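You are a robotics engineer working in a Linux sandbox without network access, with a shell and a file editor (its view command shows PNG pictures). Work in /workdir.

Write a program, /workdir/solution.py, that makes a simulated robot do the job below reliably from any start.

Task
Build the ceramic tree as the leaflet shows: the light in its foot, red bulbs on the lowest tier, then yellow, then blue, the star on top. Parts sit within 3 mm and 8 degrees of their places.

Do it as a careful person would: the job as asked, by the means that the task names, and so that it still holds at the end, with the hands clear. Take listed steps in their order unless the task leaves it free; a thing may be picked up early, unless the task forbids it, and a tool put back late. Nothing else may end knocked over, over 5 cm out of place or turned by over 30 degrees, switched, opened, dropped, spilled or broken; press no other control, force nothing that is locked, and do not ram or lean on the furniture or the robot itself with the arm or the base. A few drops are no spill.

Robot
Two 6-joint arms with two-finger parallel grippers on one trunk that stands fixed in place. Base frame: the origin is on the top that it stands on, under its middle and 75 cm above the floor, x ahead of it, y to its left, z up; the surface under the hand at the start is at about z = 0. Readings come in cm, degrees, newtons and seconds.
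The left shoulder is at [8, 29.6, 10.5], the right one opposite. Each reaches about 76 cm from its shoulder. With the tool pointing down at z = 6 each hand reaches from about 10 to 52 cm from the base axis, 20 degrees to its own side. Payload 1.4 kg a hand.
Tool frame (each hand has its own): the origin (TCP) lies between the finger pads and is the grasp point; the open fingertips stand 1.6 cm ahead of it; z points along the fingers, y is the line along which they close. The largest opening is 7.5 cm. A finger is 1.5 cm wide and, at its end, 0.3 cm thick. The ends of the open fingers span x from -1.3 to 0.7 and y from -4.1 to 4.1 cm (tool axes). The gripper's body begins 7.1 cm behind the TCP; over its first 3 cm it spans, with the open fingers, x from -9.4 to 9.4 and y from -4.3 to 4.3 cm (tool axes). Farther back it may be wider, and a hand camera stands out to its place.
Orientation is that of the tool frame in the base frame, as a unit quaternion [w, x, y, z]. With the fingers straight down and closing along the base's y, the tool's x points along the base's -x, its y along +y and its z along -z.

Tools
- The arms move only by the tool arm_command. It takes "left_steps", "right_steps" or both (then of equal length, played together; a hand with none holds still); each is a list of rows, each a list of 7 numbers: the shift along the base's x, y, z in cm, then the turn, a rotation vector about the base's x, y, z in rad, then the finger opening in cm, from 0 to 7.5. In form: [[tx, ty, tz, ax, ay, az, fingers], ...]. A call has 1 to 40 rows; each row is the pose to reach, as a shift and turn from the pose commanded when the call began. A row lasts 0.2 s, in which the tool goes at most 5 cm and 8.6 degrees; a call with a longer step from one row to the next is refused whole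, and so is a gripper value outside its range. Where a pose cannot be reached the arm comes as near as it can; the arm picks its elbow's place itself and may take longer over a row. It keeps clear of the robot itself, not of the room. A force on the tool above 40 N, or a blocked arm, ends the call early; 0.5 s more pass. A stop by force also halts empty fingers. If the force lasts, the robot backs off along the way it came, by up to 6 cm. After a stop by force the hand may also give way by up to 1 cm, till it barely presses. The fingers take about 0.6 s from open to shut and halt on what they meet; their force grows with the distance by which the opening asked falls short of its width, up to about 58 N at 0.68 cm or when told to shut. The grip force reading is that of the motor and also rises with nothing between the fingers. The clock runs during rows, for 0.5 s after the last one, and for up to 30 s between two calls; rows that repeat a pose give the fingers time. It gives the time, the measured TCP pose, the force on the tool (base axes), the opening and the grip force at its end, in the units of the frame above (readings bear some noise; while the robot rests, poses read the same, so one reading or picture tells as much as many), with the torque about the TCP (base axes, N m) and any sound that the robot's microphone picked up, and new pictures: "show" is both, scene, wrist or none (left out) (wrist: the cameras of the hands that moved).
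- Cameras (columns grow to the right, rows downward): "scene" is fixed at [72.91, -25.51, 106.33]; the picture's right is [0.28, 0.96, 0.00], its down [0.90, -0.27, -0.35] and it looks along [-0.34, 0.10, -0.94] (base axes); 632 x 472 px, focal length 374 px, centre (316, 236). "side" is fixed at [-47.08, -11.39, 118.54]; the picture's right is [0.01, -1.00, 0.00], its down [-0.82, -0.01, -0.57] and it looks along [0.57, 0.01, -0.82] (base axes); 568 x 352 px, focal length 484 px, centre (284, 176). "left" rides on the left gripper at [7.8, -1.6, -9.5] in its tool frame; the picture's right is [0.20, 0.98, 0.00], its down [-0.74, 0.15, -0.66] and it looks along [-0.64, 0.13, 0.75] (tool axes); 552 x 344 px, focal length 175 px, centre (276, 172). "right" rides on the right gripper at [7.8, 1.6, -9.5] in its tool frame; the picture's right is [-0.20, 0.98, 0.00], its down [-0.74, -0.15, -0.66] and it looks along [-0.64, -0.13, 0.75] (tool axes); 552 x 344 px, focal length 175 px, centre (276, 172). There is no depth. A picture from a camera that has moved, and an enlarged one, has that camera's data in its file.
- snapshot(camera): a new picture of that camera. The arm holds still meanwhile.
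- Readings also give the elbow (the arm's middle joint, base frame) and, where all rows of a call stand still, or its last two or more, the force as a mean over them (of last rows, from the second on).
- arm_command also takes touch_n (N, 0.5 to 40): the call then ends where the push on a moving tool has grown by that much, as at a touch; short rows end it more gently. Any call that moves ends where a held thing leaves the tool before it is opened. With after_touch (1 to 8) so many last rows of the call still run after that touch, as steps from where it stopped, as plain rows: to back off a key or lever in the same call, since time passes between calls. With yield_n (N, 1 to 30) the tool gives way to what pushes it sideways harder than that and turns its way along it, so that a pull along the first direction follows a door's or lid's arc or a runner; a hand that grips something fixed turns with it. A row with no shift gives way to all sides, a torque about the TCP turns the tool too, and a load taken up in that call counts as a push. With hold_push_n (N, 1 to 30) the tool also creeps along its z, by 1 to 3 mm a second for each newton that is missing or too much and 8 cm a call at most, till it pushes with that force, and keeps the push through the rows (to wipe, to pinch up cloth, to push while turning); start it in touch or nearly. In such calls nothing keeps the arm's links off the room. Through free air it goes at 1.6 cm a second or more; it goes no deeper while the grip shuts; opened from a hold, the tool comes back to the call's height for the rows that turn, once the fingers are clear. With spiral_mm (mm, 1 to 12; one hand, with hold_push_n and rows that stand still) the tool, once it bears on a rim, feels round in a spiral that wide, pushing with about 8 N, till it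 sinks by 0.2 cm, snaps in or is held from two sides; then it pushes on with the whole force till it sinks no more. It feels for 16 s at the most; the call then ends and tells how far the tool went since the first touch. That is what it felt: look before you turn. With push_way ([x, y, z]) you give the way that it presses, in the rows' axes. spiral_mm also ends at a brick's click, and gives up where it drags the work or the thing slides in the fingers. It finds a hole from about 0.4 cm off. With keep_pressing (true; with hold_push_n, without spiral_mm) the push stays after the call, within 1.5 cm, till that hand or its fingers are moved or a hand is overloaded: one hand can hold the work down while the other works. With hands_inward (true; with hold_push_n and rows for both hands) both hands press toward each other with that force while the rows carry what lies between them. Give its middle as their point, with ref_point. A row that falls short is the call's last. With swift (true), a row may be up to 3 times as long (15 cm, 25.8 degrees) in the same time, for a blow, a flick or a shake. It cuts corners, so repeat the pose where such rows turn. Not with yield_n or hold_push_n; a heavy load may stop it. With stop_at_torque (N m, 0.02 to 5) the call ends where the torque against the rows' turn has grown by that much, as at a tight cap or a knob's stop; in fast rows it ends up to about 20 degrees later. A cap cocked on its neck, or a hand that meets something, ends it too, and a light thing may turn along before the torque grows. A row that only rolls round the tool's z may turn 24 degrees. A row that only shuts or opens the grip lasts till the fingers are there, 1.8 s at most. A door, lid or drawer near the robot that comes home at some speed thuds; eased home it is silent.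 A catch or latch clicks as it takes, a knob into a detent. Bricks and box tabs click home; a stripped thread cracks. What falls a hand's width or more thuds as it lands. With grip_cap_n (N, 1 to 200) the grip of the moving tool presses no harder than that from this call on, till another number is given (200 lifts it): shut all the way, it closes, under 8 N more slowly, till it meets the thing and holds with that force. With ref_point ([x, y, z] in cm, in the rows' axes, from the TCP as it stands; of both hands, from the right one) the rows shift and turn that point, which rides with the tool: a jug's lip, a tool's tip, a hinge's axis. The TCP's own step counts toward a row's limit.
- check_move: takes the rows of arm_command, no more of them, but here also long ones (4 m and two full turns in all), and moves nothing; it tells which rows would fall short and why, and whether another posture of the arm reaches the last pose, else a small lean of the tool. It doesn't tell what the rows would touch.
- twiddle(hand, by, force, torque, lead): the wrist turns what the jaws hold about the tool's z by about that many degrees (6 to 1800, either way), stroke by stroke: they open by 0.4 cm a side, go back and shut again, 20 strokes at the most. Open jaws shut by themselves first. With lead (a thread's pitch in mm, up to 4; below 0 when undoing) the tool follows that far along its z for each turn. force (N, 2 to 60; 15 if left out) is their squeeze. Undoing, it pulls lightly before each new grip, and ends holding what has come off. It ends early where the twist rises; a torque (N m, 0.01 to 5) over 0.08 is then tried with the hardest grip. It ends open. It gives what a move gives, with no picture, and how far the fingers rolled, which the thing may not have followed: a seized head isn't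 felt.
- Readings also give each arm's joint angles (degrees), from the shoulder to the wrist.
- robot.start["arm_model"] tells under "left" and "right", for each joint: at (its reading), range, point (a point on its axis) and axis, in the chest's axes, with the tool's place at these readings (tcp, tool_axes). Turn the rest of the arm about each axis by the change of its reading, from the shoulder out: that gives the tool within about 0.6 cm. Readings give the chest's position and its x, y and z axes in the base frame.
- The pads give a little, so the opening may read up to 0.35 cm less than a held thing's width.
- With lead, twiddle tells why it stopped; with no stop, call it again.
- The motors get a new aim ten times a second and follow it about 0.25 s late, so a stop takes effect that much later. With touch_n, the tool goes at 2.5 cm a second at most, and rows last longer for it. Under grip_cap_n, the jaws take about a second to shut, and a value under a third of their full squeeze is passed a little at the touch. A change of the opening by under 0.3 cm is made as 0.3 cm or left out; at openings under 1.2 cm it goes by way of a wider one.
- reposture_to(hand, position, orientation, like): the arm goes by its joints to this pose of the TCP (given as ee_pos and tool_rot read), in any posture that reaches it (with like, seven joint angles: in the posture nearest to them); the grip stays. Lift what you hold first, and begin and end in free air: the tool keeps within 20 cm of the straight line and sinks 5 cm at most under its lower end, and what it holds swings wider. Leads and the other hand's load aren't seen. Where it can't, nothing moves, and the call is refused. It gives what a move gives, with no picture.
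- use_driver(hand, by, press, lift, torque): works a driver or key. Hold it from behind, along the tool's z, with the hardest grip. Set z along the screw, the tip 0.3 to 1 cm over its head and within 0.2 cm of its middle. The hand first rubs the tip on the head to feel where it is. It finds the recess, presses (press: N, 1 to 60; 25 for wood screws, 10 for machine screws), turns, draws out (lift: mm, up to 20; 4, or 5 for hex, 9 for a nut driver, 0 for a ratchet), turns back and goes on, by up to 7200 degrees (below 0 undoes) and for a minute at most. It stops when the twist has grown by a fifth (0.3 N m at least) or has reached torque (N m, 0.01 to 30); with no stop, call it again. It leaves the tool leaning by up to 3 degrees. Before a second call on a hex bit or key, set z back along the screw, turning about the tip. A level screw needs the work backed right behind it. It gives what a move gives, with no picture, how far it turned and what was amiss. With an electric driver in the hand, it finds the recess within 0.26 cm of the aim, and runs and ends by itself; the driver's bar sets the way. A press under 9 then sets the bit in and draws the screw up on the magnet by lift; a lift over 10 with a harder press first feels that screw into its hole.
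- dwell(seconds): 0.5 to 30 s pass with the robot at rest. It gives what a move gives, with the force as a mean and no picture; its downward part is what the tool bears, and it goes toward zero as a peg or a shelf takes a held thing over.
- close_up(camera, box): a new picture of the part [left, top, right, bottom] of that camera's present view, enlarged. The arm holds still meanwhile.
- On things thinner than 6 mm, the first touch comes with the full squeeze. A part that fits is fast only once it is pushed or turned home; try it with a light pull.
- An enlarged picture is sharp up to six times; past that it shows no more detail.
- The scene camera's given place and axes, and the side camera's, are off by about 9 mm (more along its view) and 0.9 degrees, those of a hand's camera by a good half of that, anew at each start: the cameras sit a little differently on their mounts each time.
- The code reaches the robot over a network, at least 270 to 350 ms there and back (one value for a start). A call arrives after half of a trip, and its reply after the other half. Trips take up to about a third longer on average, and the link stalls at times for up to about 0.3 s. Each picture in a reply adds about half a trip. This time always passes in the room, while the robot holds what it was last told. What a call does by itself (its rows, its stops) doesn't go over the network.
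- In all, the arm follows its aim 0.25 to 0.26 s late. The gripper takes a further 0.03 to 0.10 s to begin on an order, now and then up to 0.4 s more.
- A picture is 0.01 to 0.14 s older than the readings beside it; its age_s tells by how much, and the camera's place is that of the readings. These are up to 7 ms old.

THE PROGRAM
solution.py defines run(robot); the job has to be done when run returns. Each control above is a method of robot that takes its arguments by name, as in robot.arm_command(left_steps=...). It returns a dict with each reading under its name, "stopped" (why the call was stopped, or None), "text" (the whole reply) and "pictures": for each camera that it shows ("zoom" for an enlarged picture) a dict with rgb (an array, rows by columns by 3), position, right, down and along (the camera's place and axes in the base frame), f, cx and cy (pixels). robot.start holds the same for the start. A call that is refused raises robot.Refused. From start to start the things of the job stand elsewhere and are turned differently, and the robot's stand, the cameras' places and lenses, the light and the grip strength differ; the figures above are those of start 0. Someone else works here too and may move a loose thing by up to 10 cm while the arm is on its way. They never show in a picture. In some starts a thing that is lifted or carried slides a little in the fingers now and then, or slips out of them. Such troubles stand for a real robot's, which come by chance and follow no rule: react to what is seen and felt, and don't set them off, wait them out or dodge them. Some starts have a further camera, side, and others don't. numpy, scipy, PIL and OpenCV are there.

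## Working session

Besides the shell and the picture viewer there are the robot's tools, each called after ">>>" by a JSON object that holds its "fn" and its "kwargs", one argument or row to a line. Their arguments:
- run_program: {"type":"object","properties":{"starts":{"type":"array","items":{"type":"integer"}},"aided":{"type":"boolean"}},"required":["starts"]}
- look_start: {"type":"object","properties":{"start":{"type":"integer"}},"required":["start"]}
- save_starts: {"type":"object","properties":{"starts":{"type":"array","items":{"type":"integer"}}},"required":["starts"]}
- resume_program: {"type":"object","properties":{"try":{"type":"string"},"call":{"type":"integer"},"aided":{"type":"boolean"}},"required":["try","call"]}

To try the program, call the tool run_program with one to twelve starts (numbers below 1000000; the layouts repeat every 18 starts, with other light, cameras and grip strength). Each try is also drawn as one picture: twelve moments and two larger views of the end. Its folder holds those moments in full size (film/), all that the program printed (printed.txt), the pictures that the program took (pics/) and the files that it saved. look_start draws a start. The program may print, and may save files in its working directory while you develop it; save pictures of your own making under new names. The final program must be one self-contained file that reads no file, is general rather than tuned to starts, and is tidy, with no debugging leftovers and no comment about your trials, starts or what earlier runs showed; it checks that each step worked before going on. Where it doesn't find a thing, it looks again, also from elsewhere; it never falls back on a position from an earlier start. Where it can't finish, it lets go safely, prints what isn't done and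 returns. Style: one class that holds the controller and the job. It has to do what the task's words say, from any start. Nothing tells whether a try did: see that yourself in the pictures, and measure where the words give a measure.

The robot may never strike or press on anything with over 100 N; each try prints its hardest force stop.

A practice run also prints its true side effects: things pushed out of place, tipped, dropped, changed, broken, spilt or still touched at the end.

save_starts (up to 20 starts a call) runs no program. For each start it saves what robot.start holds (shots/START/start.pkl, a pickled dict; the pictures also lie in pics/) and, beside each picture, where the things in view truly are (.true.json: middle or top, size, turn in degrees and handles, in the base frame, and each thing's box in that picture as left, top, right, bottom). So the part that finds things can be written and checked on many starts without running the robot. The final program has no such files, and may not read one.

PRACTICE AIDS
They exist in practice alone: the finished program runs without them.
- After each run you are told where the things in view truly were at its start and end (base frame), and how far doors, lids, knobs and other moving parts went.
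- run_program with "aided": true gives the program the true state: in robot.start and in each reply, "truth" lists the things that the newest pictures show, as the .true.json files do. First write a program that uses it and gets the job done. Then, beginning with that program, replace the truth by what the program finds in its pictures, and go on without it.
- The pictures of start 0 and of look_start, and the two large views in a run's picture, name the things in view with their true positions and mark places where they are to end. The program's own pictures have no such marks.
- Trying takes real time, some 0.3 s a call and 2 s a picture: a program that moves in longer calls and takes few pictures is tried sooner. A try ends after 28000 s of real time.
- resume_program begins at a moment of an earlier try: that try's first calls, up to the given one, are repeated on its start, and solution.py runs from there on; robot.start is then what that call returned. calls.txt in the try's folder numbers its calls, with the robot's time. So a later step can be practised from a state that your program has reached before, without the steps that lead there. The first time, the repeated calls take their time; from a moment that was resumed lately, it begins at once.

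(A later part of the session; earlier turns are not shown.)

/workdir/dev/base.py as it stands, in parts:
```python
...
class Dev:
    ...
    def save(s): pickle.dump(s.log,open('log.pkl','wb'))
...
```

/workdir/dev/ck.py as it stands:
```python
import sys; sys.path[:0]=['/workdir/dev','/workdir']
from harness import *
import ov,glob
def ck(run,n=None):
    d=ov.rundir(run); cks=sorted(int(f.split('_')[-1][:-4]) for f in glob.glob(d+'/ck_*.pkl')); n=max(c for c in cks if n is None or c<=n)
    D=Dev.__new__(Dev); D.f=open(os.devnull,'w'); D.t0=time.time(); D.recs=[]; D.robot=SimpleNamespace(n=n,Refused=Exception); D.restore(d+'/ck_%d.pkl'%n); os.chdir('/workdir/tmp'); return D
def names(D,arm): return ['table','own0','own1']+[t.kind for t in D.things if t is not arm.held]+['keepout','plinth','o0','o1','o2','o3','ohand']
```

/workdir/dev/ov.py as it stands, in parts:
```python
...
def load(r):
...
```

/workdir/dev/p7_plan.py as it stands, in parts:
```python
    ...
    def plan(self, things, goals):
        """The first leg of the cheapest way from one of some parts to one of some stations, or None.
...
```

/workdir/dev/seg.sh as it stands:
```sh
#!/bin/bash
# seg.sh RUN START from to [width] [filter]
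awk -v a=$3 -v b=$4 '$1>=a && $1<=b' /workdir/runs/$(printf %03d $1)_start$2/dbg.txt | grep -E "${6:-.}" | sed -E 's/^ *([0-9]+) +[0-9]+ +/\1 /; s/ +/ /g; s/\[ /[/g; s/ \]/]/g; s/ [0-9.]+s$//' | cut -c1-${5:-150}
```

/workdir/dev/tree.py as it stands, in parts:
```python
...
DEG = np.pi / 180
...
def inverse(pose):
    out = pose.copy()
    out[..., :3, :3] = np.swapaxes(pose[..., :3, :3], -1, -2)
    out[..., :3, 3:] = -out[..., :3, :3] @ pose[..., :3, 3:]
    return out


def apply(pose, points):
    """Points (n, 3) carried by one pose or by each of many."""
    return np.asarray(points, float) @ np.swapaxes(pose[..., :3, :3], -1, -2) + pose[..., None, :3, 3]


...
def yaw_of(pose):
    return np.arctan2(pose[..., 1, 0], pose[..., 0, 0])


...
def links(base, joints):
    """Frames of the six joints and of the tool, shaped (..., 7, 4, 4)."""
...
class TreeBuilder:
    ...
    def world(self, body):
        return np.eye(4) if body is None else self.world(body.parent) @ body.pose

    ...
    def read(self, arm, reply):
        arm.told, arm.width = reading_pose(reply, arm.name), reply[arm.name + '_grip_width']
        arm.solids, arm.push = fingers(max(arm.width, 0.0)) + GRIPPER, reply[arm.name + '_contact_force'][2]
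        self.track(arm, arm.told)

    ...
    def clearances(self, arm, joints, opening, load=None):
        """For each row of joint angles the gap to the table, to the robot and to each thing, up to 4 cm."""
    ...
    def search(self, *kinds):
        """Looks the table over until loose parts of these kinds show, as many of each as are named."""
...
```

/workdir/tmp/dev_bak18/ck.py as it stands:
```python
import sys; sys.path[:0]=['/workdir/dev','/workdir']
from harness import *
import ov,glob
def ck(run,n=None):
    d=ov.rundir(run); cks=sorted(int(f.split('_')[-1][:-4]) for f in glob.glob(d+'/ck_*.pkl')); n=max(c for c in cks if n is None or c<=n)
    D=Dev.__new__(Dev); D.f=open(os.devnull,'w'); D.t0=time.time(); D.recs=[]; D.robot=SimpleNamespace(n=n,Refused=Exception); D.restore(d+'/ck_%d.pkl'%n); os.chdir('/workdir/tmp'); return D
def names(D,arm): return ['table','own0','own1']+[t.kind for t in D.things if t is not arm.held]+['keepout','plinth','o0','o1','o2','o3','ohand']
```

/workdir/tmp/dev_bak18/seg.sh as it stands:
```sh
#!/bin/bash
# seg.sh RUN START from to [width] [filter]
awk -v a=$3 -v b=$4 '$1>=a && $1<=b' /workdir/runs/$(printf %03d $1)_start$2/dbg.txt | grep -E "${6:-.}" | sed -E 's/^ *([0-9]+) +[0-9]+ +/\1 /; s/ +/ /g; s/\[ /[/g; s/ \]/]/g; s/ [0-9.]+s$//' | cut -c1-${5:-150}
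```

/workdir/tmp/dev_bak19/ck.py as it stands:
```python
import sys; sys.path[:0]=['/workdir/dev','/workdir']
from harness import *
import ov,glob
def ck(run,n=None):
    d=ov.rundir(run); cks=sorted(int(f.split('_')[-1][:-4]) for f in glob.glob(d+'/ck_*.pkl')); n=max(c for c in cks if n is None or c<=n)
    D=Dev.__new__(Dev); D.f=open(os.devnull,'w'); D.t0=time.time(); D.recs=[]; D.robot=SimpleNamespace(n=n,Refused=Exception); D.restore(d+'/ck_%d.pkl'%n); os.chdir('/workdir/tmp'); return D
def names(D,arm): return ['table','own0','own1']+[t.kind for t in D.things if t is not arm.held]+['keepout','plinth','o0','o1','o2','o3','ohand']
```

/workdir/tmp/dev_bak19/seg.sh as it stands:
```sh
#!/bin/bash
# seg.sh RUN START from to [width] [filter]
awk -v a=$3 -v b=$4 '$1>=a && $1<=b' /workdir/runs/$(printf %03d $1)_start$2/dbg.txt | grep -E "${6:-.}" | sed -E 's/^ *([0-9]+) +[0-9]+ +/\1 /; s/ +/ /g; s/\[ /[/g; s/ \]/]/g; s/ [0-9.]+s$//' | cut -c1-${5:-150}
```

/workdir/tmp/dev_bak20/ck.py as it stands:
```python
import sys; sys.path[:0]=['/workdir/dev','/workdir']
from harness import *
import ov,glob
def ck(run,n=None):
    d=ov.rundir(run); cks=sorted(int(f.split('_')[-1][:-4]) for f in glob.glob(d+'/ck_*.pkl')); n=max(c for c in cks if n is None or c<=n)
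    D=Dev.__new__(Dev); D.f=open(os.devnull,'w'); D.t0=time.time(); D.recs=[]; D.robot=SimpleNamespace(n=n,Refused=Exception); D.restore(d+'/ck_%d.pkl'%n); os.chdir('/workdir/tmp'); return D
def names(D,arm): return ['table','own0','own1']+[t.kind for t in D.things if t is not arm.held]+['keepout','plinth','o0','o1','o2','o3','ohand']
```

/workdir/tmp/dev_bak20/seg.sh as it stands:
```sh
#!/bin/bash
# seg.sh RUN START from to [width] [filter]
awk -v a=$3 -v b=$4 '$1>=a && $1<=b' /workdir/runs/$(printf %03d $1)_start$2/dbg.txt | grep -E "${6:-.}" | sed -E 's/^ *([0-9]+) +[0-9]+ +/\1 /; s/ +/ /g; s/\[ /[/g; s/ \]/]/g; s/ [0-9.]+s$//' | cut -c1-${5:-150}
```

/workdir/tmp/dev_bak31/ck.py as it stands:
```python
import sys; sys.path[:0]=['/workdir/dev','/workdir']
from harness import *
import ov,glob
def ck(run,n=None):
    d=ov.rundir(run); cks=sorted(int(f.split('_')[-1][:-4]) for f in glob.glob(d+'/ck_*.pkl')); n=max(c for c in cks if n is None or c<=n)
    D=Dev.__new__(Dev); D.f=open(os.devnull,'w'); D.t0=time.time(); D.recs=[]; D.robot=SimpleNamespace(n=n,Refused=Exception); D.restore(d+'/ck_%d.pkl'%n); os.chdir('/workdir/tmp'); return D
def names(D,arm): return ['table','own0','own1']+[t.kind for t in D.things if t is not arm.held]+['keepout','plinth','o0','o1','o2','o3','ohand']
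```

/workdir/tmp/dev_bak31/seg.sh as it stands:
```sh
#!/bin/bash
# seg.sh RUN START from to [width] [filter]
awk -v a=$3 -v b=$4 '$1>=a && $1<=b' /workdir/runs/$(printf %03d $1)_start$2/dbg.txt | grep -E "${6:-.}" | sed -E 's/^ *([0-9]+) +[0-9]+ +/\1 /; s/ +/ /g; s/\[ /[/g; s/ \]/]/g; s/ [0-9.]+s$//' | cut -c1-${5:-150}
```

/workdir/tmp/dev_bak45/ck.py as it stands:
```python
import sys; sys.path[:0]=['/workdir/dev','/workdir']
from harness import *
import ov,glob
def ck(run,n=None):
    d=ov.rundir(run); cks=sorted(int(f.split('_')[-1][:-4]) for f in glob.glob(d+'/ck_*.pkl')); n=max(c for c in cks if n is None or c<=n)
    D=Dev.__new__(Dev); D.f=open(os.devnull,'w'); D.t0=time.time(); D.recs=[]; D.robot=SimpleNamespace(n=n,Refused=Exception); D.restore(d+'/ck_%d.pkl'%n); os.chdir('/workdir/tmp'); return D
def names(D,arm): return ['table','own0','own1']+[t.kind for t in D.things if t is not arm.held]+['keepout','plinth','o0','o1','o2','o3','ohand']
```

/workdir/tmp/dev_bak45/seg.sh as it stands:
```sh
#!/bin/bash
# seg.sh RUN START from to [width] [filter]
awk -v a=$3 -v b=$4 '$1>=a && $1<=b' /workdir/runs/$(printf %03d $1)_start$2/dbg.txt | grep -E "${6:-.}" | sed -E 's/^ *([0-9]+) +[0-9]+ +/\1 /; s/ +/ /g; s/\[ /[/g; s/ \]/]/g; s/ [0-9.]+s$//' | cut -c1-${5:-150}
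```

```bash
cd /workdir; export OMP_NUM_THREADS=1; bash dev/seg.sh 46 128 422 440 200; ls -d tries/*128* 2>/dev/null; ls; 
```

```text
422 pic right f699 blue:1.00/2 large:0.84/1 !medium:0.50/1 small:0.79/3 yellow:1.00/0 red:1.00/0 blue:0.78/4 yellow:0.90/0 yellow:0.89/0
422 REL released [-0. 0.1 -0.] tilt [-0.08 -1.53] yaw -0.0 sd [0.06 0.09 0.26] host [39.95 -39.98 12.44] ht 0.1
422 PLAN tip [49.3 -14.7 0.] right tilt 38 cost 3.6 -> small tier 0 [39.9 -40. 16.]
423 route right [49. -14.5 11.6] [27. 25. 81. 50. 28. 46.] miss [-0.06 0.12 0.09]
424 pic right f174 tip:0.91/0 large:0.69/0 foot:0.90/1 !medium:0.38/2 !small:0.30/1 yellow:0.62/1 red:1.00/0 blue:0.92/1
425 slide [0.02 -0.09 -4.72] miss [-0.14 -0. 0.07] F [-2. -1. 0.] w 3.34
426 pic right f462 tip:0.95/1
427 alight [0.12 0. -1.3] miss [0.05 0.09 0.11] F [-1. 1. 0.] w 3.34
428 pic right f459 tip:0.97/2
429 grip -> 1.6 26.6
430 slide [-0. -0. 6.] miss [-0.02 -0.25 -0.66] F [1. 0. -1.] w 1.6
431 pic right f457 !tip:0.93/42 tip:0.96/4
432 TEXT stopped in row 12 (right hand): the held thing left the tool; the commanded pose is now the measured one
432 MISHAP advance RuntimeError the right arm was stopped: stopped in row 12 (right hand): the held thing left the tool; the commanded pose is now the measured one
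433 release -> 3.0 [0.02 0.02 -0.03]
433 SEARCH tip
434 pic right f174 medium:0.88/0 small:0.84/1 yellow:1.00/0 blue:1.00/0 blue:1.00/1
435 route right [25. -46.9 41.4] [-40. -25. 74. 65. 1. 0.] miss [-0.18 -0.04 0.39]
436 pic scene f1244 large:0.82/0 foot:0.68/0 !medium:0.55/0 !small:0.48/0 star:0.83/0 red:0.64/0 red:0.69/0 !blue:0.06/1 board:1.00/0
437 pic scene f1245 star:0.83/0 board:1.00/0
438 pic scene f1244 large:0.83/0 foot:0.68/0 !medium:0.50/0 star:0.81/0 yellow:0.67/0 red:0.64/0 red:0.69/0 board:1.00/0
439 pic scene f1245 star:0.83/0 board:1.00/0
440 pic scene f1245 large:0.79/0 foot:0.63/0 !medium:0.52/0 !small:0.48/0 star:0.83/0 red:0.64/0 red:0.69/0 !blue:0.06/1 board:1.00/0
__pycache__
dev
mont.py
pics
runs
shots
solution.py
start0
tmp
```

```bash
cd /workdir; export OMP_NUM_THREADS=1; ls runs/046_start128 | grep -v ck_; ls runs/046_start128/pics 2>/dev/null | wc -l; bash dev/seg.sh 46 128 441 470 110 "route|pic"; python3 dev/ov.py 46:128 3 560 -431 -434 -436 -448 -450 -452
```

```text
calls.txt
dbg.txt
film
film.png
pics
printed.txt
recs.pkl
solution.py
712
441 pic scene f1245 large:0.75/0 foot:0.68/0 !medium:0.52/0 !small:0.47/0 yellow:1.00/0 red:0.64/0 red:0.69/0 
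442 pic side f925 large:0.91/0 foot:0.93/0 medium:0.65/0 small:0.86/1 blue:0.69/0 !blue:0.62/0 !tip:0.41/1
443 pic side f927 star:0.83/0 board:1.00/1 !tip:0.39/1
444 pic side f927 !tip:0.35/1
445 pic side f927 star:0.87/1 board:1.00/1
446 pic side f925 large:0.90/0 foot:0.93/0 !medium:0.59/0 small:0.88/0 blue:0.69/0 blue:1.00/0 !blue:0.62/0
447 pic side f927 star:0.83/0 board:1.00/1
448 pic side f925
449 pic side f925 large:0.80/0 foot:0.93/0 !medium:0.59/0 small:0.86/0 blue:0.69/0 blue:0.90/0 blue:0.69/0 boa
450 route right [39.8 -52.8 11.2] [-47. 31. 75. 79. -48. -94.] miss [-0.09 0.18 -0.3]
451 pic right f174 large:0.77/2 foot:0.85/2 !medium:0.49/0 !small:0.46/1 yellow:0.80/0 red:1.00/1 blue:0.92/0 
452 route right [25.2 -46.8 41.1] [-40. -25. 75. 64. 0. -0.] miss [0.09 0.06 0.11]
453 route left [29.8 -26.4 11.4] [-68. 46. 55. 29. -5. -6.] miss [-0.11 0.09 0.41]
454 pic left f174 large:0.72/2 foot:0.96/2 !medium:0.22/0 !small:0.50/0 red:1.00/0 !tip:0.22/0
455 route left [24.4 -11.1 14.1] [-65. 29. 65. 62. -2. -4.] miss [-0.11 -0.05 -0.71]
456 pic left f174 large:0.67/0 foot:0.79/0 medium:0.64/1 board:1.00/6 !tip:0.47/0
457 route left [30.3 29.7 40.9] [0. -25. 74. 65. 1. -0.] miss [-0.08 -0.13 0.27]
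458 route right [19. -7.4 16.3] [60. -2. 98. 73. -1. 1.] miss [-0. -0.32 -0.41]
459 pic right f174 star:0.83/0 board:1.00/4 !tip:0.32/0
460 route right [8.4 16.7 18.8] [84. 22. 69. 53. -14. -16.] miss [0.06 0.05 0.31]
461 pic right f174
463 route right [25. -46.7 40.9] [-39. -25. 75. 65. 1. 0.] miss [-0.16 0.13 -0.12]
464 route left [7.1 -12.4 17.7] [-86. 9. 87. 47. 3. 2.] miss [0.12 0.28 -0.12]
465 pic left f174 large:0.74/1 foot:1.00/1 medium:0.65/0 small:0.67/0 board:1.00/2 !tip:0.42/0
466 route left [30.4 29.7 41.] [-0. -25. 74. 65. -1. -1.] miss [0. -0. 0.47]
467 route right [38.6 -28.1 13.7] [15. 4. 101. 65. 36. 71.] miss [-0.13 0. -0.14]
468 pic right f174 large:0.94/1 !foot:0.58/0 medium:0.74/1 !small:0.40/0 yellow:0.75/0 red:1.00/0 red:0.93/1 b
469 route right [48.6 -13.3 14.2] [20. 17. 88. 39. -7. -7.] miss [0.48 0.03 0.33]
470 pic right f174Traceback (most recent call last):
  File "/workdir/dev/ov.py", line 28, in <module>
    R=load(sys.argv[1]); mont([draw(R[abs(int(n))],plain=int(n)<0) for n in sys.argv[4:]],'/workdir/tmp/m.png',int(sys.argv[2]),int(sys.argv[3]))
                                    ~^^^^^^^^^^^^^
KeyError: 450
```

```bash
cd /workdir; export OMP_NUM_THREADS=1; python3 dev/ov.py 46:128 3 560 -431 -436 -443 -454 -468 -470
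```

```text
(no output)
```

View /workdir/tmp/m.png

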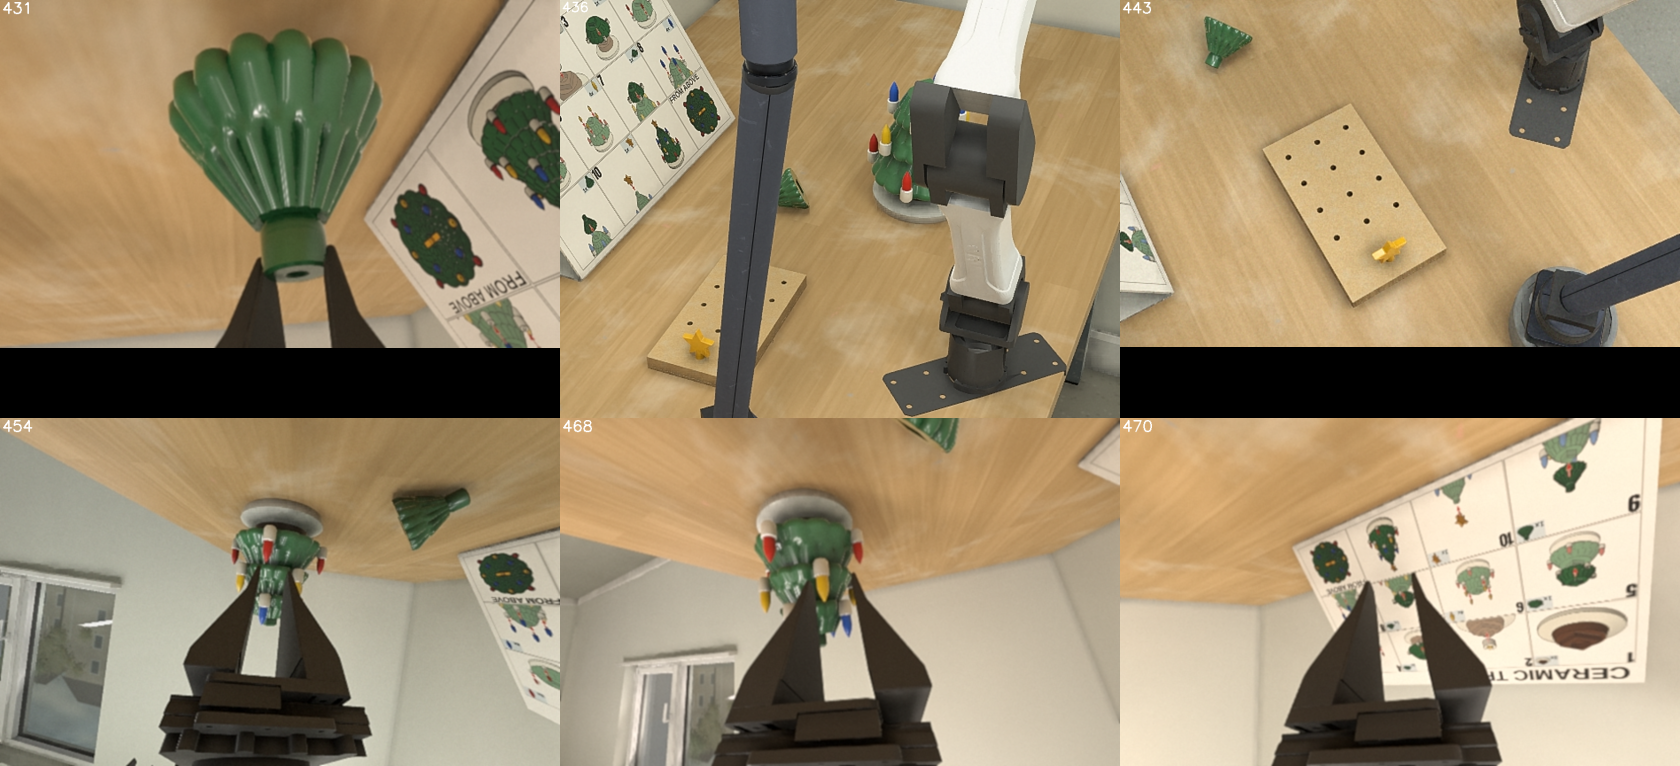

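```bash
cd /workdir; cat > tmp/slips2.py <<'E'
import glob,re
seen=set()
for f in sorted(glob.glob('/workdir/runs/*/dbg.txt')):
    L=open(f).read().split('\n'); plan=''; last=''; n=0
    if not L or not re.match(r'\s*\d',L[0]) or int(L[0].split()[0])>40: continue
    for i,l in enumerate(L):
        if ' PLAN ' in l: plan=l; n+=1
        if ('MISHAP' in l) and ('left the tool' in l or 'slipped out' in l):
            prev=[x for x in L[max(0,i-6):i] if re.search(r'route|slide|alight|grip|tug|pic',x)]
            print(f.split('/')[-2],l.split()[0],'leg',n,' '.join(plan.split()[3:5]),'|',re.sub(r'\s+',' ',prev[-1])[:70] if prev else '')
E
python3 tmp/slips2.py; ls -d runs/*_start* | sed 's/_start.*//' | uniq -c | awk '$1>1{printf "%s:%s ",$2,$1}'
```

```text
015_start7 332 leg 12 small tier |  331 678 pic right f439 small:0.95/2 0.1s
018_start22 221 leg 5 large tier |  220 559 pic right f303 large:0.90/0 medium:0.85/0 0.1s
019_start43 70 leg 2 large tier |  69 159 pic right f301 large:0.89/24 0.2s
025_start5 56 leg 0  |  55 33 grip -> 1.76 14.3
027_start59 122 leg 5 tug large |  121 280 grip -> 1.52 15.9
027_start59 142 leg 6 tug large |  141 334 grip -> 1.83 15.9
027_start59 174 leg 8 tug large |  173 414 tug [ 1.66 0.36 -2.63] miss [0.54 0.09 2.04] F [-6. -0. 4.] w
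027_start59 175 leg 8 tug large |  173 414 tug [ 1.66 0.36 -2.63] miss [0.54 0.09 2.04] F [-6. -0. 4.] w
027_start59 191 leg 10 tug large |  190 457 tug [ 1.79 0.41 -2.24] miss [0.74 0.39 2.44] F [-5. -0. 1.] w
027_start59 210 leg 12 tug large |  209 509 tug [ 1.81 0.3 -2.11] miss [0.91 0.23 3.27] F [-5. -1. 2.] w 
027_start64 107 leg 2 foot [ |  106 278 slide [-0. 0. 4.] miss [ 0.3 0.06 -3.9 ] F [-1. 2. 3.] w 6.23
031_start77 119 leg 4 tug large |  118 297 grip -> 1.7 16.9
031_start77 141 leg 5 tug large |  140 350 grip -> 1.89 15.8
031_start77 188 leg 7 large tier |  187 463 grip -> 3.55 32.6
033_start79 172 leg 5 large tier |  171 486 grip -> 3.59 33.6
033_start84 308 leg 12 small tier |  307 837 pic left f385 !small:0.52/22 small:0.97/4 large:0.84/0 foot:0
033_start96 124 leg 5 tug large |  123 303 grip -> 1.96 15.7
045_start102 475 leg 17 tip [45.7 |  474 1167 grip -> 1.71 26.5
045_start99 536 leg 26 blue bulb |  535 1325 grip -> 1.01 26.2
046_start114 145 leg 5 tug large |  144 311 tug [ 2.28 0.8 -1.1 ] miss [0.16 0.05 1.44] F [-5. -1. -0.] w
046_start128 432 leg 18 tip [ |  431 1044 pic right f457 !tip:0.93/42 tip:0.96/4 0.1s
046_start132 142 leg 5 tug large |  140 336 grip -> 1.73 28.2
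046_start132 510 leg 20 small tier |  509 1241 grip -> 2.05 35.0
runs/013:2 runs/015:4 runs/017:12 runs/018:12 runs/019:12 runs/020:2 runs/021:2 runs/027:8 runs/031:2 runs/033:12 runs/045:12 runs/046:12 
```

```bash
cd /workdir; sed -n 1,125p dev/harness.py | cut -c1-230
```

```text
"""dev wrapper: logging, records of fits, checkpoints"""
import io,contextlib,sys,time,pickle,os,traceback,importlib.util
import numpy as np
np.set_printoptions(precision=2,suppress=True,linewidth=200)
import tree
from tree import *
class Proxy:
    def __init__(s,robot,log): s.robot=robot; s.start=robot.start; s.Refused=robot.Refused; s.n=0; s.npic=0; s.log=log; s.last=None; s.truth=None; s.t=0; s.clock=0; s.cap=1300; s.lastmove=None
    def __getattr__(s,name):
        f=getattr(s.robot,name)
        def call(**k):
            if s.n>s.cap: raise SystemError('dev cap')
            t=time.time(); r=f(**k); s.t+=time.time()-t; s.n+=1; s.last=r
            if 'truth' in r: s.truth=r['truth']
            if 'clock' in r: s.clock=r['clock']
            if name=='arm_command':
                s.lastmove=r
                for l in r['text'].split('\n'):
                    if not l.startswith(('clock','stops so far','left_','right_','chest','left joints','right joints')) and l.strip(): s.log('   TEXT',l[:200])
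            return r
        return call
class Dev(TreeBuilder):
    verbose=1
    def __init__(s,robot):
        s.f=open('dbg.txt','w',buffering=1); s.t0=time.time(); s.recs=[]; s.moves=[]; s.real=robot
        s.robot=Proxy(robot,s.log); super().__init__(s.robot)
    def log(s,*a): print('%4d %5.0f'%(s.robot.n,time.time()-s.t0),*a,file=s.f)
    def shoot(s,camera,*a,**k):
        v=super().shoot(camera,*a,**k); v.n=s.robot.n; v.fits=[]
        s.recs.append(dict(n=v.n,cam=camera.name,pic={k:v for k,v in v.picture.items() if k!='rgb'},fits=v.fits,eye=s.world(camera),
            state=[(t.kind,s.world(t)) for t in s.things],arms=[(a.reading.copy(),a.errors.copy(),a.width) for a in s.arms],truth=s.robot.last.get('truth')))
        return v
    def snap(s,camera,*a):
        p=super().snap(camera,*a); arm=camera.parent
        if arm:
            sw=twist_of(inverse(shift(*arm.offset)@arm.told@camera.given)@picture_pose(p)); a,b=length(sw[:3])/DEG,length(sw[3:])
            if a>0.25 or b>0.15: s.log('  SWAY %.2f deg %.2f cm'%(a,b))
        return p
    def read_ends(s,view,b,*a):
        p=b.pose.copy(); super().read_ends(view,b,*a)
        if p[:3,2]@b.pose[:3,2]<0: s.log('  FLIP',b.kind)
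    def read_square(s,view,foot,scene):
        b=yaw_of(s.world(foot)); sd=np.sqrt(s.relation(None,foot)[2][2,2]); super().read_square(view,foot,scene); d=yaw_of(s.world(foot))-b
        if abs(d)>2*DEG or sd>4*DEG: s.log('  square %.1f -> %.1f sd %.1f'%(b/DEG,(b+d)/DEG,np.sqrt(s.relation(None,foot)[2][2,2])/DEG))
    def settle(s,view,body,sights,pose,*a):
        keep={}; fo=tree.fit_outline
        def spy(*a): keep['fit']=fo(*a); return keep['fit']
        tree.fit_outline=spy
        try: r=super().settle(view,body,sights,pose,*a)
        finally: tree.fit_outline=fo
        fit=keep['fit']; kind=getattr(body,'kind','hand')
        if fit is not None and hasattr(view,'fits'):
            ch=twist_of(inverse(sights.expected)@fit.pose); chi=ch@np.linalg.solve(sights.spread,ch)
            view.fits.append((kind,body.slot,fit.pose,r,fit.share,chi,fit.count,fit.information,sights.expected,getattr(body.parent,'name',getattr(body.parent,'kind',None))))
        return r
    def study(s,view,targets=()):
        before=list(s.things); t=time.time(); r=super().study(view,targets)
        short=lambda k:k.replace(' bulb','').replace(' tier','')
        s.log('  pic',view.camera.name,'f%d'%view.picture['f'],' '.join('%s%s:%.2f/%.0f'%('' if f[3] else '!',short(f[0]),f[4],f[5]) for f in view.fits),'%.1fs'%(time.time()-t),
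              *['+%s%s'%(short(x.kind),x.pose[:3,3].round(1)) for x in s.things if not any(x is y for y in before)],*['-%s%s'%(short(x.kind),x.pose[:3,3].round(1)) for x in before if not any(x is y for y in s.things)])
        return r
    def follow(s,arm,path,free=True,**k):
        goal=tool_pose(arm.base,path[-1]); d=goal[:3,3]-arm.pose[:3,3]; caller=sys._getframe(1).f_code.co_name
        super().follow(arm,path,free,**k)
        if caller!='route': s.log('  '+caller,d,'miss',arm.pose[:3,3]-goal[:3,3],'F',np.array(s.robot.lastmove[arm.name+'_contact_force']).round(0),'w',arm.width)
    def route(s,arm,goal,opening=None):
        t=time.time(); super().route(arm,goal,opening); s.log('  route',arm.name,arm.pose[:3,3].round(1),(arm.joints/DEG).round(0),'miss',arm.pose[:3,3]-tool_pose(arm.base,goal)[:3,3])
    def grip(s,arm,force):
        super().grip(arm,force); s.log('  grip ->',arm.width,s.robot.lastmove[arm.name+'_grip_force'])
    def release(s,arm,opening):
        p=arm.pose[:3,3].copy(); super().release(arm,opening); s.log('  release ->',arm.width,arm.pose[:3,3]-p)
    def advance(s,*a):
        s.checkpoint()
        try: super().advance(*a)
        finally: s.close(False)
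    def attempt(s,step,*a):
        with contextlib.redirect_stdout(io.StringIO()): t=super().attempt(step,*a)
        if t: s.log('MISHAP',step.__name__,type(t).__name__,t,*(traceback.format_exception(t)[-3:] if isinstance(t,(IndexError,KeyError,ValueError)) else ()))
        return t
    def plan(s,things,goals):
        t=time.time(); p=super().plan(things,goals)
        if p is None: return None
        st=p.station
        s.log('PLAN',p.thing.kind,s.world(p.thing)[:3,3].round(1),p.arm.name,'tilt %.0f cost %.1f'%(99 if p.tilt is None else p.tilt/DEG,p.cost),'->',getattr(st.host,'kind','table'),st.seat,(s.world(st.host)@st.seats[0])[:3,3].rou
        return p
    def resiting(s,foot):
        p=super().resiting(foot)
        if p: s.log('PLAN foot',foot.pose[:3,3].round(1),p.arm.name,'tilt %.0f cost %.1f'%(p.tilt/DEG,p.cost),'-> table',p.station.seats[0,:3,3])
        return p
    def making_way(s,*a):
        s.log('MAKEWAY?'); p=super().making_way(*a)
        if p: s.log('PLAN makeway',p.thing.kind,p.arm.name,p.tilt/DEG,p.cost,p.station.seats[0,:3,3])
        return p
    def tug(s,l): s.log('PLAN tug',l.thing.kind,l.thing.pose[:3,3],l.opening,l.stroke,'cost %.1f'%l.cost); super().tug(l)
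    def clearing(s,*a):
        p=super().clearing(*a)
        if p: s.log('PLAN clearing',p.thing.kind,s.world(p.thing)[:3,3],p.arm.name,p.tilt/DEG,p.cost,(s.world(p.station.host)@p.station.seats[0])[:3,3])
        return p
    def probe(s,thing,host,seat,tag):
        rel,_,S=s.relation(host,thing); off=s.world(thing)[:3,3]-(s.world(host)@seat)[:3,3]; rel=inverse(seat)@rel
        s.log('  REL',tag,off,'tilt',rel[:2,2]/DEG,'yaw %.1f'%(yaw_of(rel)/DEG),'sd',np.sqrt(np.diag(S))[3:],'host',s.world(host)[:3,3],'ht %.1f'%(np.arccos(min(1,s.world(host)[2,2]))/DEG))
    def search(s,*k): s.log('SEARCH',k[0] if len(k)==1 else [x for x in set(k) if len(s.loose(x))!=k.count(x)]); super().search(*k)
    def audit(s): s.checkpoint(); s.log('AUDIT'); super().audit()
    def dump(s):
        for t in [t for t in s.things if t.seat is None]:
            W=s.world(t); s.log('   ',t.kind,W[:3,3],'yaw %.0f tilt %.1f'%(yaw_of(W)/DEG,np.arccos(min(1,W[2,2]))/DEG),'seen',t.sightings,'sd',np.sqrt(np.diag(s.relation(None,t)[2]))[2:5]*(57,1,1))
        for a in [a for a in s.arms if hasattr(a,'camera')]: s.log('   ',a.name,a.errors[:6]/DEG,'sd',np.sqrt(np.diag(s.spread))[a.slot:a.slot+6]/DEG,'base',a.errors[12:]*(57,57,57,1,1,1),'cam',twist_of(inverse(a.camera.given)@a.c
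    def checkpoint(s):
        pickle.dump({k:getattr(s,k) for k in s.__dict__ if k not in('f','t0','recs','moves','real','robot')},open('ck_%d.pkl'%s.robot.n,'wb'))
    def restore(s,path):
        s.__dict__.update(pickle.load(open(path,'rb'))); s.robot.n=int(path.split('_')[-1][:-4])
        for t in s.things: t.model=MODELS[t.kind]; t.solids=t.model.solids
        for a in s.arms: a.__dict__.setdefault("lead",0.0); a.offset=np.linalg.solve(a.sums[:,:6],a.sums[:,6])[3:]
    def close(s,end=True):
        if end: s.dump(); s.log('END robot time %.0f clock %.0f'%(s.robot.t,s.robot.clock))
        pickle.dump(s.recs,open('recs.pkl','wb'))
def session(robot,body,ck=None):
    D=Dev(robot)
    try:
        if ck: D.restore(ck)
        body(D)
    except Exception: D.log(traceback.format_exc()); print('EXC',traceback.format_exc().split('\n')[-2])
    finally: D.close()
```

```bash
cd /workdir; export OMP_NUM_THREADS=1; cat > tmp/slide.py <<'E'
import sys; sys.path[:0]=['/workdir/dev']
from ck import *
import collections
for run in sys.argv[1:]:
  for d in sorted(glob.glob('/workdir/runs/%03d_start*'%int(run))):
    D=ck('%s:%s'%(run,d.split('start')[-1])); cam={a.name:a.camera.pose for a in D.arms}
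    R=pickle.load(open(d+'/recs.pkl','rb')); cur=None; out=[]; S=[]
    for r in R:
        for f in r['fits']:
            if f[3] and f[9]==r['cam']:
                P=inverse(cam[r['cam']]@f[2]); p=apply(P,[tree.PINCH])[0]
                if cur is None or cur['slot']!=f[1] or r['n']-cur['last']>7: cur=dict(slot=f[1],kind=f[0],n=r['n'],p=[],ax=[]); S.append(cur)
                cur['last']=r['n']; cur['p'].append(p); cur['ax'].append(np.arctan2(*(cam[r['cam']]@f[2])[[0,2],2]*-1))
    for c in S:
        p=np.array(c['p']); m=MODELS[c['kind']]; a=np.array(c['ax'])/DEG
        dev=np.c_[np.hypot(p[:,0],p[:,1]),p[:,2]-m.grip-0.5]
        if abs(dev).max()>0.5 or np.ptp(p[:,2])>0.35: out.append('%s@%d r%.1f z%.1f..%.1f a%.0f'%(c['kind'].split()[0],c['n'],dev[:,0].max(),dev[0,1],dev[-1,1],np.ptp(a)))
    print(d.split('/')[-1],len(S),' | '.join(out))
E
python3 tmp/slide.py 45 46 33
```

```text
045_start100 19 large@95 r0.1 z-0.1..0.4 a1
045_start101 18 
045_start102 18 
045_start103 19 blue@420 r0.9 z0.2..0.1 a2
045_start104 19 
045_start105 18 
045_start106 18 small@308 r0.3 z0.1..0.5 a2
045_start107 18 large@94 r0.1 z0.6..0.6 a0
045_start108 19 large@78 r0.0 z0.4..1.0 a2
045_start97 18 
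045_start98 18 
045_start99 24 blue@418 r0.2 z1.0..1.1 a0 | blue@437 r0.4 z0.8..0.8 a0 | blue@450 r0.4 z0.8..0.8 a0 | blue@463 r0.4 z1.2..1.2 a0 | blue@472 r0.4 z1.2..1.2 a0 | blue@487 r0.4 z0.8..0.8 a0 | blue@496 r0.4 z0.7..0.7 a0
046_start109 19 
046_start110 19 large@108 r0.0 z0.8..0.8 a1
046_start111 21 yellow@302 r0.2 z1.1..1.1 a0
046_start112 18 
046_start113 11 
046_start114 21 
046_start117 19 blue@367 r0.2 z1.1..1.1 a0 | blue@384 r0.4 z0.9..0.9 a1
046_start127 19 
046_start128 18 small@329 r0.1 z-0.0..0.6 a1 | tip@431 r0.1 z0.7..0.7 a0
046_start129 19 large@70 r0.1 z0.1..0.9 a2 | yellow@295 r0.2 z1.0..1.0 a0 | blue@460 r0.2 z0.5..0.5 a1 | tip@479 r0.1 z-0.0..0.6 a15
046_start131 3 
046_start132 21 large@180 r0.3 z0.1..0.5 a4
033_start79 19 
033_start81 20 blue@369 r0.1 z1.3..1.3 a0
033_start82 19 
033_start84 19 small@307 r0.0 z0.8..0.8 a0
033_start85 20 blue@502 r0.5 z0.1..0.1 a4 | blue@568 r0.4 z0.6..0.6 a1 | tip@587 r0.1 z0.8..0.8 a11
033_start86 18 star@416 r0.1 z-0.0..0.5 a3
033_start87 18 
033_start88 18 
033_start89 7 
033_start90 19 
033_start95 1 
033_start96 3 
```

```bash
cd /workdir; export OMP_NUM_THREADS=1; bash dev/seg.sh 46 111 513 660 150 "REL down|PLAN|MISHAP" | cut -c1-100; echo; bash dev/seg.sh 46 114 588 720 150 "REL down|PLAN|MISHAP" | cut -c1-100; bash dev/seg.sh 46 111 309 322 150 "route|PLAN|MISHAP|TEXT|slide|alight"
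```

```text
513 PLAN tip [34. 0. 0.] right tilt 38 cost 3.5 -> small tier 0 [35.9 -24.5 16.]
531 REL down [0.33 0.19 1.59] tilt [-2.32 2.16] yaw 0.3 sd [0.08 0.08 0.1] host [35.94 -24.5 12.42] 
537 REL down [0.28 0.06 1.49] tilt [-1.44 1.59] yaw -0.1 sd [0.09 0.08 0.11] host [35.94 -24.5 12.42
547 REL down [0.48 0.04 1.35] tilt [-2.07 1.94] yaw -0.1 sd [0.08 0.08 0.11] host [35.94 -24.5 12.42
553 REL down [0.58 0.16 1.55] tilt [-2.36 1.15] yaw -0.5 sd [0.08 0.1 0.11] host [35.94 -24.5 12.42]
561 REL down [0.32 0.26 1.53] tilt [1.96 2.39] yaw 0.0 sd [0.08 0.09 0.11] host [35.94 -24.5 12.42] 
573 REL down [0.9 0.17 1.43] tilt [2.48 2.75] yaw -0.1 sd [0.08 0.08 0.12] host [35.94 -24.5 12.42] 
583 REL down [0.56 0.08 1.28] tilt [1.56 2.32] yaw -0.2 sd [0.09 0.08 0.12] host [35.94 -24.5 12.42]
589 REL down [0.72 -0.05 1.63] tilt [0.73 2.99] yaw -1.2 sd [0.11 0.08 0.12] host [35.94 -24.5 12.42
590 MISHAP advance RuntimeError the tip does not go into its place
591 PLAN tip [36.7 -24.3 22.9] right tilt 99 cost 2.1 -> small tier 0 [35.9 -24.5 16.]
608 REL down [0.69 0.31 1.62] tilt [3.37 -2.77] yaw 0.9 sd [0.08 0.08 0.1] host [35.94 -24.5 12.43] 
612 MISHAP advance RuntimeError the right hand does not see its work
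612 PLAN tip [35.5 -24.4 21.2] right tilt 99 cost 11.1 -> table None [32. 16. 0.]
616 REL down [-0.3 0.06 0.29] tilt [-4.37 2.57] yaw -3.3 sd [0.15 0.24 0.2] host [0. 0. 0.] ht 0.0
619 PLAN tip [32. 16. 0.] right tilt 38 cost 5.8 -> small tier 0 [36. -24.5 16.]
639 REL down [-0.07 0. 1.44] tilt [-1.52 1.98] yaw -0.3 sd [0.08 0.08 0.1] host [35.98 -24.5 12.42] 
647 REL down [-0.06 0.01 0.14] tilt [-0.13 0.31] yaw -0.1 sd [0.08 0.08 0.11] host [35.98 -24.5 12.4
650 PLAN star [18.9 -1.3 0.7] right tilt 38 cost 4.5 -> tip 0 [35.9 -24.5 20.1]

588 PLAN tip [43.5 14.6 0.] right tilt 45 cost 3.6 -> small tier 0 [40.1 -20.1 16.]
616 REL down [0.28 0.02 1.55] tilt [-2.66 -1.09] yaw -0.0 sd [0.09 0.07 0.12] host [40.12 -20.11 12.
630 REL down [-0.02 0.03 0.59] tilt [-1.49 -1.01] yaw -0.1 sd [0.08 0.08 0.11] host [40.13 -20.11 12
638 REL down [0.1 0.1 1.48] tilt [-0.68 2.56] yaw 0.3 sd [0.08 0.09 0.12] host [40.13 -20.11 12.44] 
650 REL down [0.92 0.19 1.69] tilt [-0.89 3.73] yaw 0.0 sd [0.07 0.09 0.13] host [40.13 -20.11 12.44
660 REL down [0.79 0.31 1.68] tilt [-1.34 3.28] yaw 0.0 sd [0.07 0.09 0.12] host [40.12 -20.11 12.44
672 REL down [0.08 0.02 0.56] tilt [-0.87 0.92] yaw -0.2 sd [0.08 0.08 0.11] host [40.12 -20.11 12.4
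680 REL down [0.27 0.06 1.58] tilt [2.41 0.47] yaw 0.1 sd [0.09 0.08 0.12] host [40.12 -20.11 12.44]
688 REL down [0.22 0.13 1.54] tilt [2.57 0.88] yaw 0.1 sd [0.09 0.07 0.13] host [40.12 -20.11 12.44]
689 MISHAP advance RuntimeError the tip does not go into its place
690 PLAN tip [40.6 -20. 22.9] right tilt 99 cost 1.7 -> small tier 0 [40.1 -20.1 16.]
703 REL down [0.42 0.14 1.54] tilt [2.86 0.88] yaw -0.1 sd [0.08 0.07 0.12] host [40.12 -20.11 12.44
715 REL down [0.11 0.05 0.08] tilt [0.66 0.27] yaw 0.1 sd [0.08 0.08 0.11] host [40.12 -20.11 12.44]
718 PLAN star [23.6 3.1 0.7] right tilt 38 cost 3.7 -> tip 0 [40.1 -20.1 20.2]
309 PLAN yellow bulb [26.7 6.7 0.6] left tilt 68 cost 6.8 -> medium tier 0 [39.7 -20.2 9.1]
311 route left [28.5 8.5 7.4] [-25. 18. 102. 69. 22. -69.] miss [-0.13 -0.17 -0.08]
313 TEXT the left forearm leant on something, up to 10 N
313 slide [0.13 0.18 -4.47] miss [0.71 -0.64 0.7] F [0. -1. 1.] w 2.84
315 TEXT the left forearm leant on something, up to 9 N
315 slide [-0.74 0.74 -0.72] miss [0.07 -0.11 0.05] F [-1. -0. 1.] w 2.84
317 TEXT the left forearm leant on something, up to 12 N
317 alight [-0.04 0.16 -1.39] miss [0.06 0.05 0.17] F [-1. 0. 1.] w 2.84
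319 TEXT the left forearm leant on something, up to 7 N
320 TEXT the left forearm leant on something, up to 5 N
320 slide [0. -0. 6.] miss [-0.81 0.73 -0.8] F [-0. -0. -1.] w 1.04
```

```bash
cd /workdir; export OMP_NUM_THREADS=1; cat > tmp/t1.py <<'E'
import sys; sys.path[:0]=['/workdir/dev']
from ck import *
D=ck('46:111',309); arm=D.arms[0]
R=ov.load('46:111')
for t in D.things: print(t.kind,D.world(t)[:3,3].round(1),round(yaw_of(D.world(t))/DEG),end=' | ')
for n in (314,316,318):
    q=R[n]['arms'][0][0]+arm.errors[:6]
    c=D.clearances(arm,q[None],2.8)[:,0]
    print('\n',n,(q/DEG).round(0),[(a,round(b,1)) for a,b in zip(names(D,arm),c) if b<3.9]); print(links(arm.base,q)[:,:3,3].round(1).tolist())
E
python3 tmp/t1.py; python3 dev/ov.py 46:111 3 560 -312 -314 -318; ls runs/046_start111/film; grep -n "^31[0-9]" runs/046_start111/calls.txt | head -3
```

```text
leaflet [52.7 -6.5  0. ] 46 | medium tier [ 35.9 -24.6   8.4] 50 | tip [34. -0.  0.] 3 | star [18.9 -1.3  0.7] 42 | yellow bulb [ 40.4 -28.4   9.1] -40 | yellow bulb [ 32.2 -29.    9.1] 35 | yellow bulb [ 31.5 -20.9   9.1] -40 | red bulb [ 43.2 -24.    4.7] -10 | red bulb [ 35.4 -17.4   4.7] 80 | blue bulb [ 43.7 -13.2   0. ] 0 | board [18.9 -1.3  0.1] -48 | yellow bulb [26.7  6.7  0.6] 45 | red bulb [ 36.6 -31.7   4.7] -70 | red bulb [ 28.9 -25.2   4.7] 5 | blue bulb [23.5 21.2  0. ] 0 | blue bulb [30.1 16.9  0. ] 0 | large tier [ 36.  -24.6   4. ] 50 | light [ 36.1 -24.6   4.4] 50 | small tier [10.7 10.3  0. ] 45 | foot [ 36.1 -24.6  -0. ] -40 | blue bulb [ 26.  -35.5  -0. ] 0 | 
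 314 [-25.  20. 108.  58.  22. -69.] [('table', np.float64(2.3)), ('leaflet', np.float64(0.7)), ('yellow bulb', np.float64(1.2)), ('blue bulb', np.float64(2.4))]
[[6.4, 29.9, -0.7], [8.1, 29.1, 9.8], [15.7, 25.1, 34.7], [36.7, 15.4, 24.7], [36.1, 15.8, 17.3], [36.1, 15.8, 17.3], [29.3, 8.0, 3.5]]

 316 [-25.  21. 109.  59.  22. -68.] [('table', np.float64(1.7)), ('leaflet', np.float64(1.2)), ('yellow bulb', np.float64(1.3)), ('blue bulb', np.float64(1.5))]
[[6.4, 29.9, -0.7], [8.1, 29.1, 9.8], [16.2, 25.0, 34.6], [37.0, 15.6, 23.8], [36.1, 16.1, 16.5], [36.1, 16.1, 16.5], [28.6, 8.6, 2.9]]

 318 [-24.  22. 111.  57.  22. -68.] [('table', np.float64(0.5)), ('leaflet', np.float64(1.4)), ('yellow bulb', np.float64(0.8)), ('blue bulb', np.float64(0.7))]
[[6.4, 29.9, -0.7], [8.1, 29.1, 9.8], [16.6, 24.9, 34.4], [37.0, 15.9, 22.6], [36.0, 16.4, 15.3], [36.0, 16.4, 15.3], [28.6, 8.8, 1.7]]
00_0s.png
01_37s.png
02_94s.png
03_146s.png
04_200s.png
05_283s.png
06_441s.png
07_613s.png
08_755s.png
09_885s.png
10_1096s.png
11_1244s.png
310:310 551.0 s arm_command
311:311 555.4 s arm_command
312:312 555.7 s snapshot
```

View /workdir/tmp/m.png

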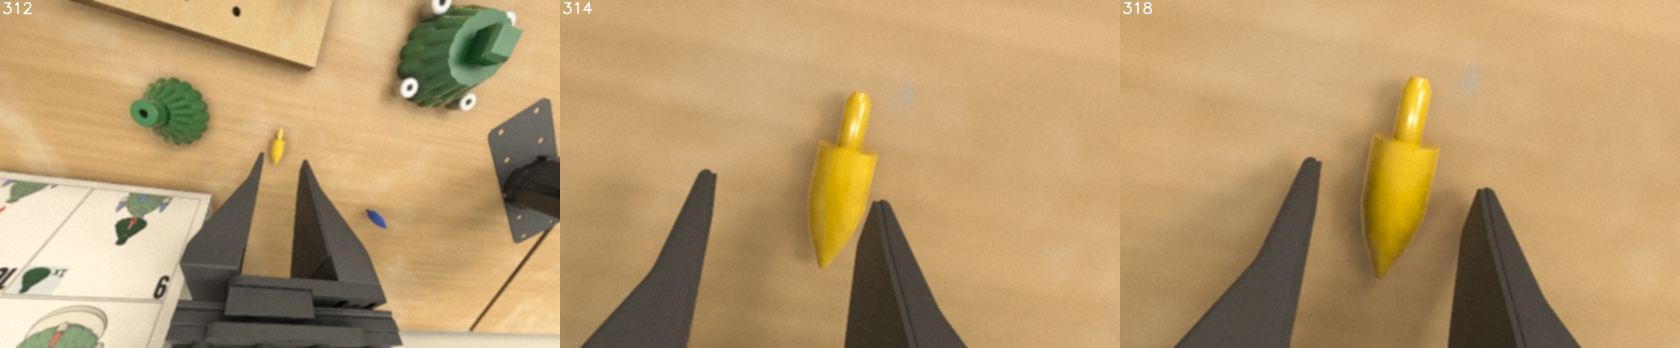

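```bash
cd /workdir; python3 -c "
from PIL import Image
a=Image.open('runs/046_start111/film/06_441s.png');b=Image.open('runs/046_start111/film/07_613s.png');print(a.size)
m=Image.new('RGB',(a.width*2,a.height));m.paste(a,(0,0));m.paste(b,(a.width,0));m.thumbnail((1400,700));m.save('tmp/m.png')"
```

```text
(640, 400)
```

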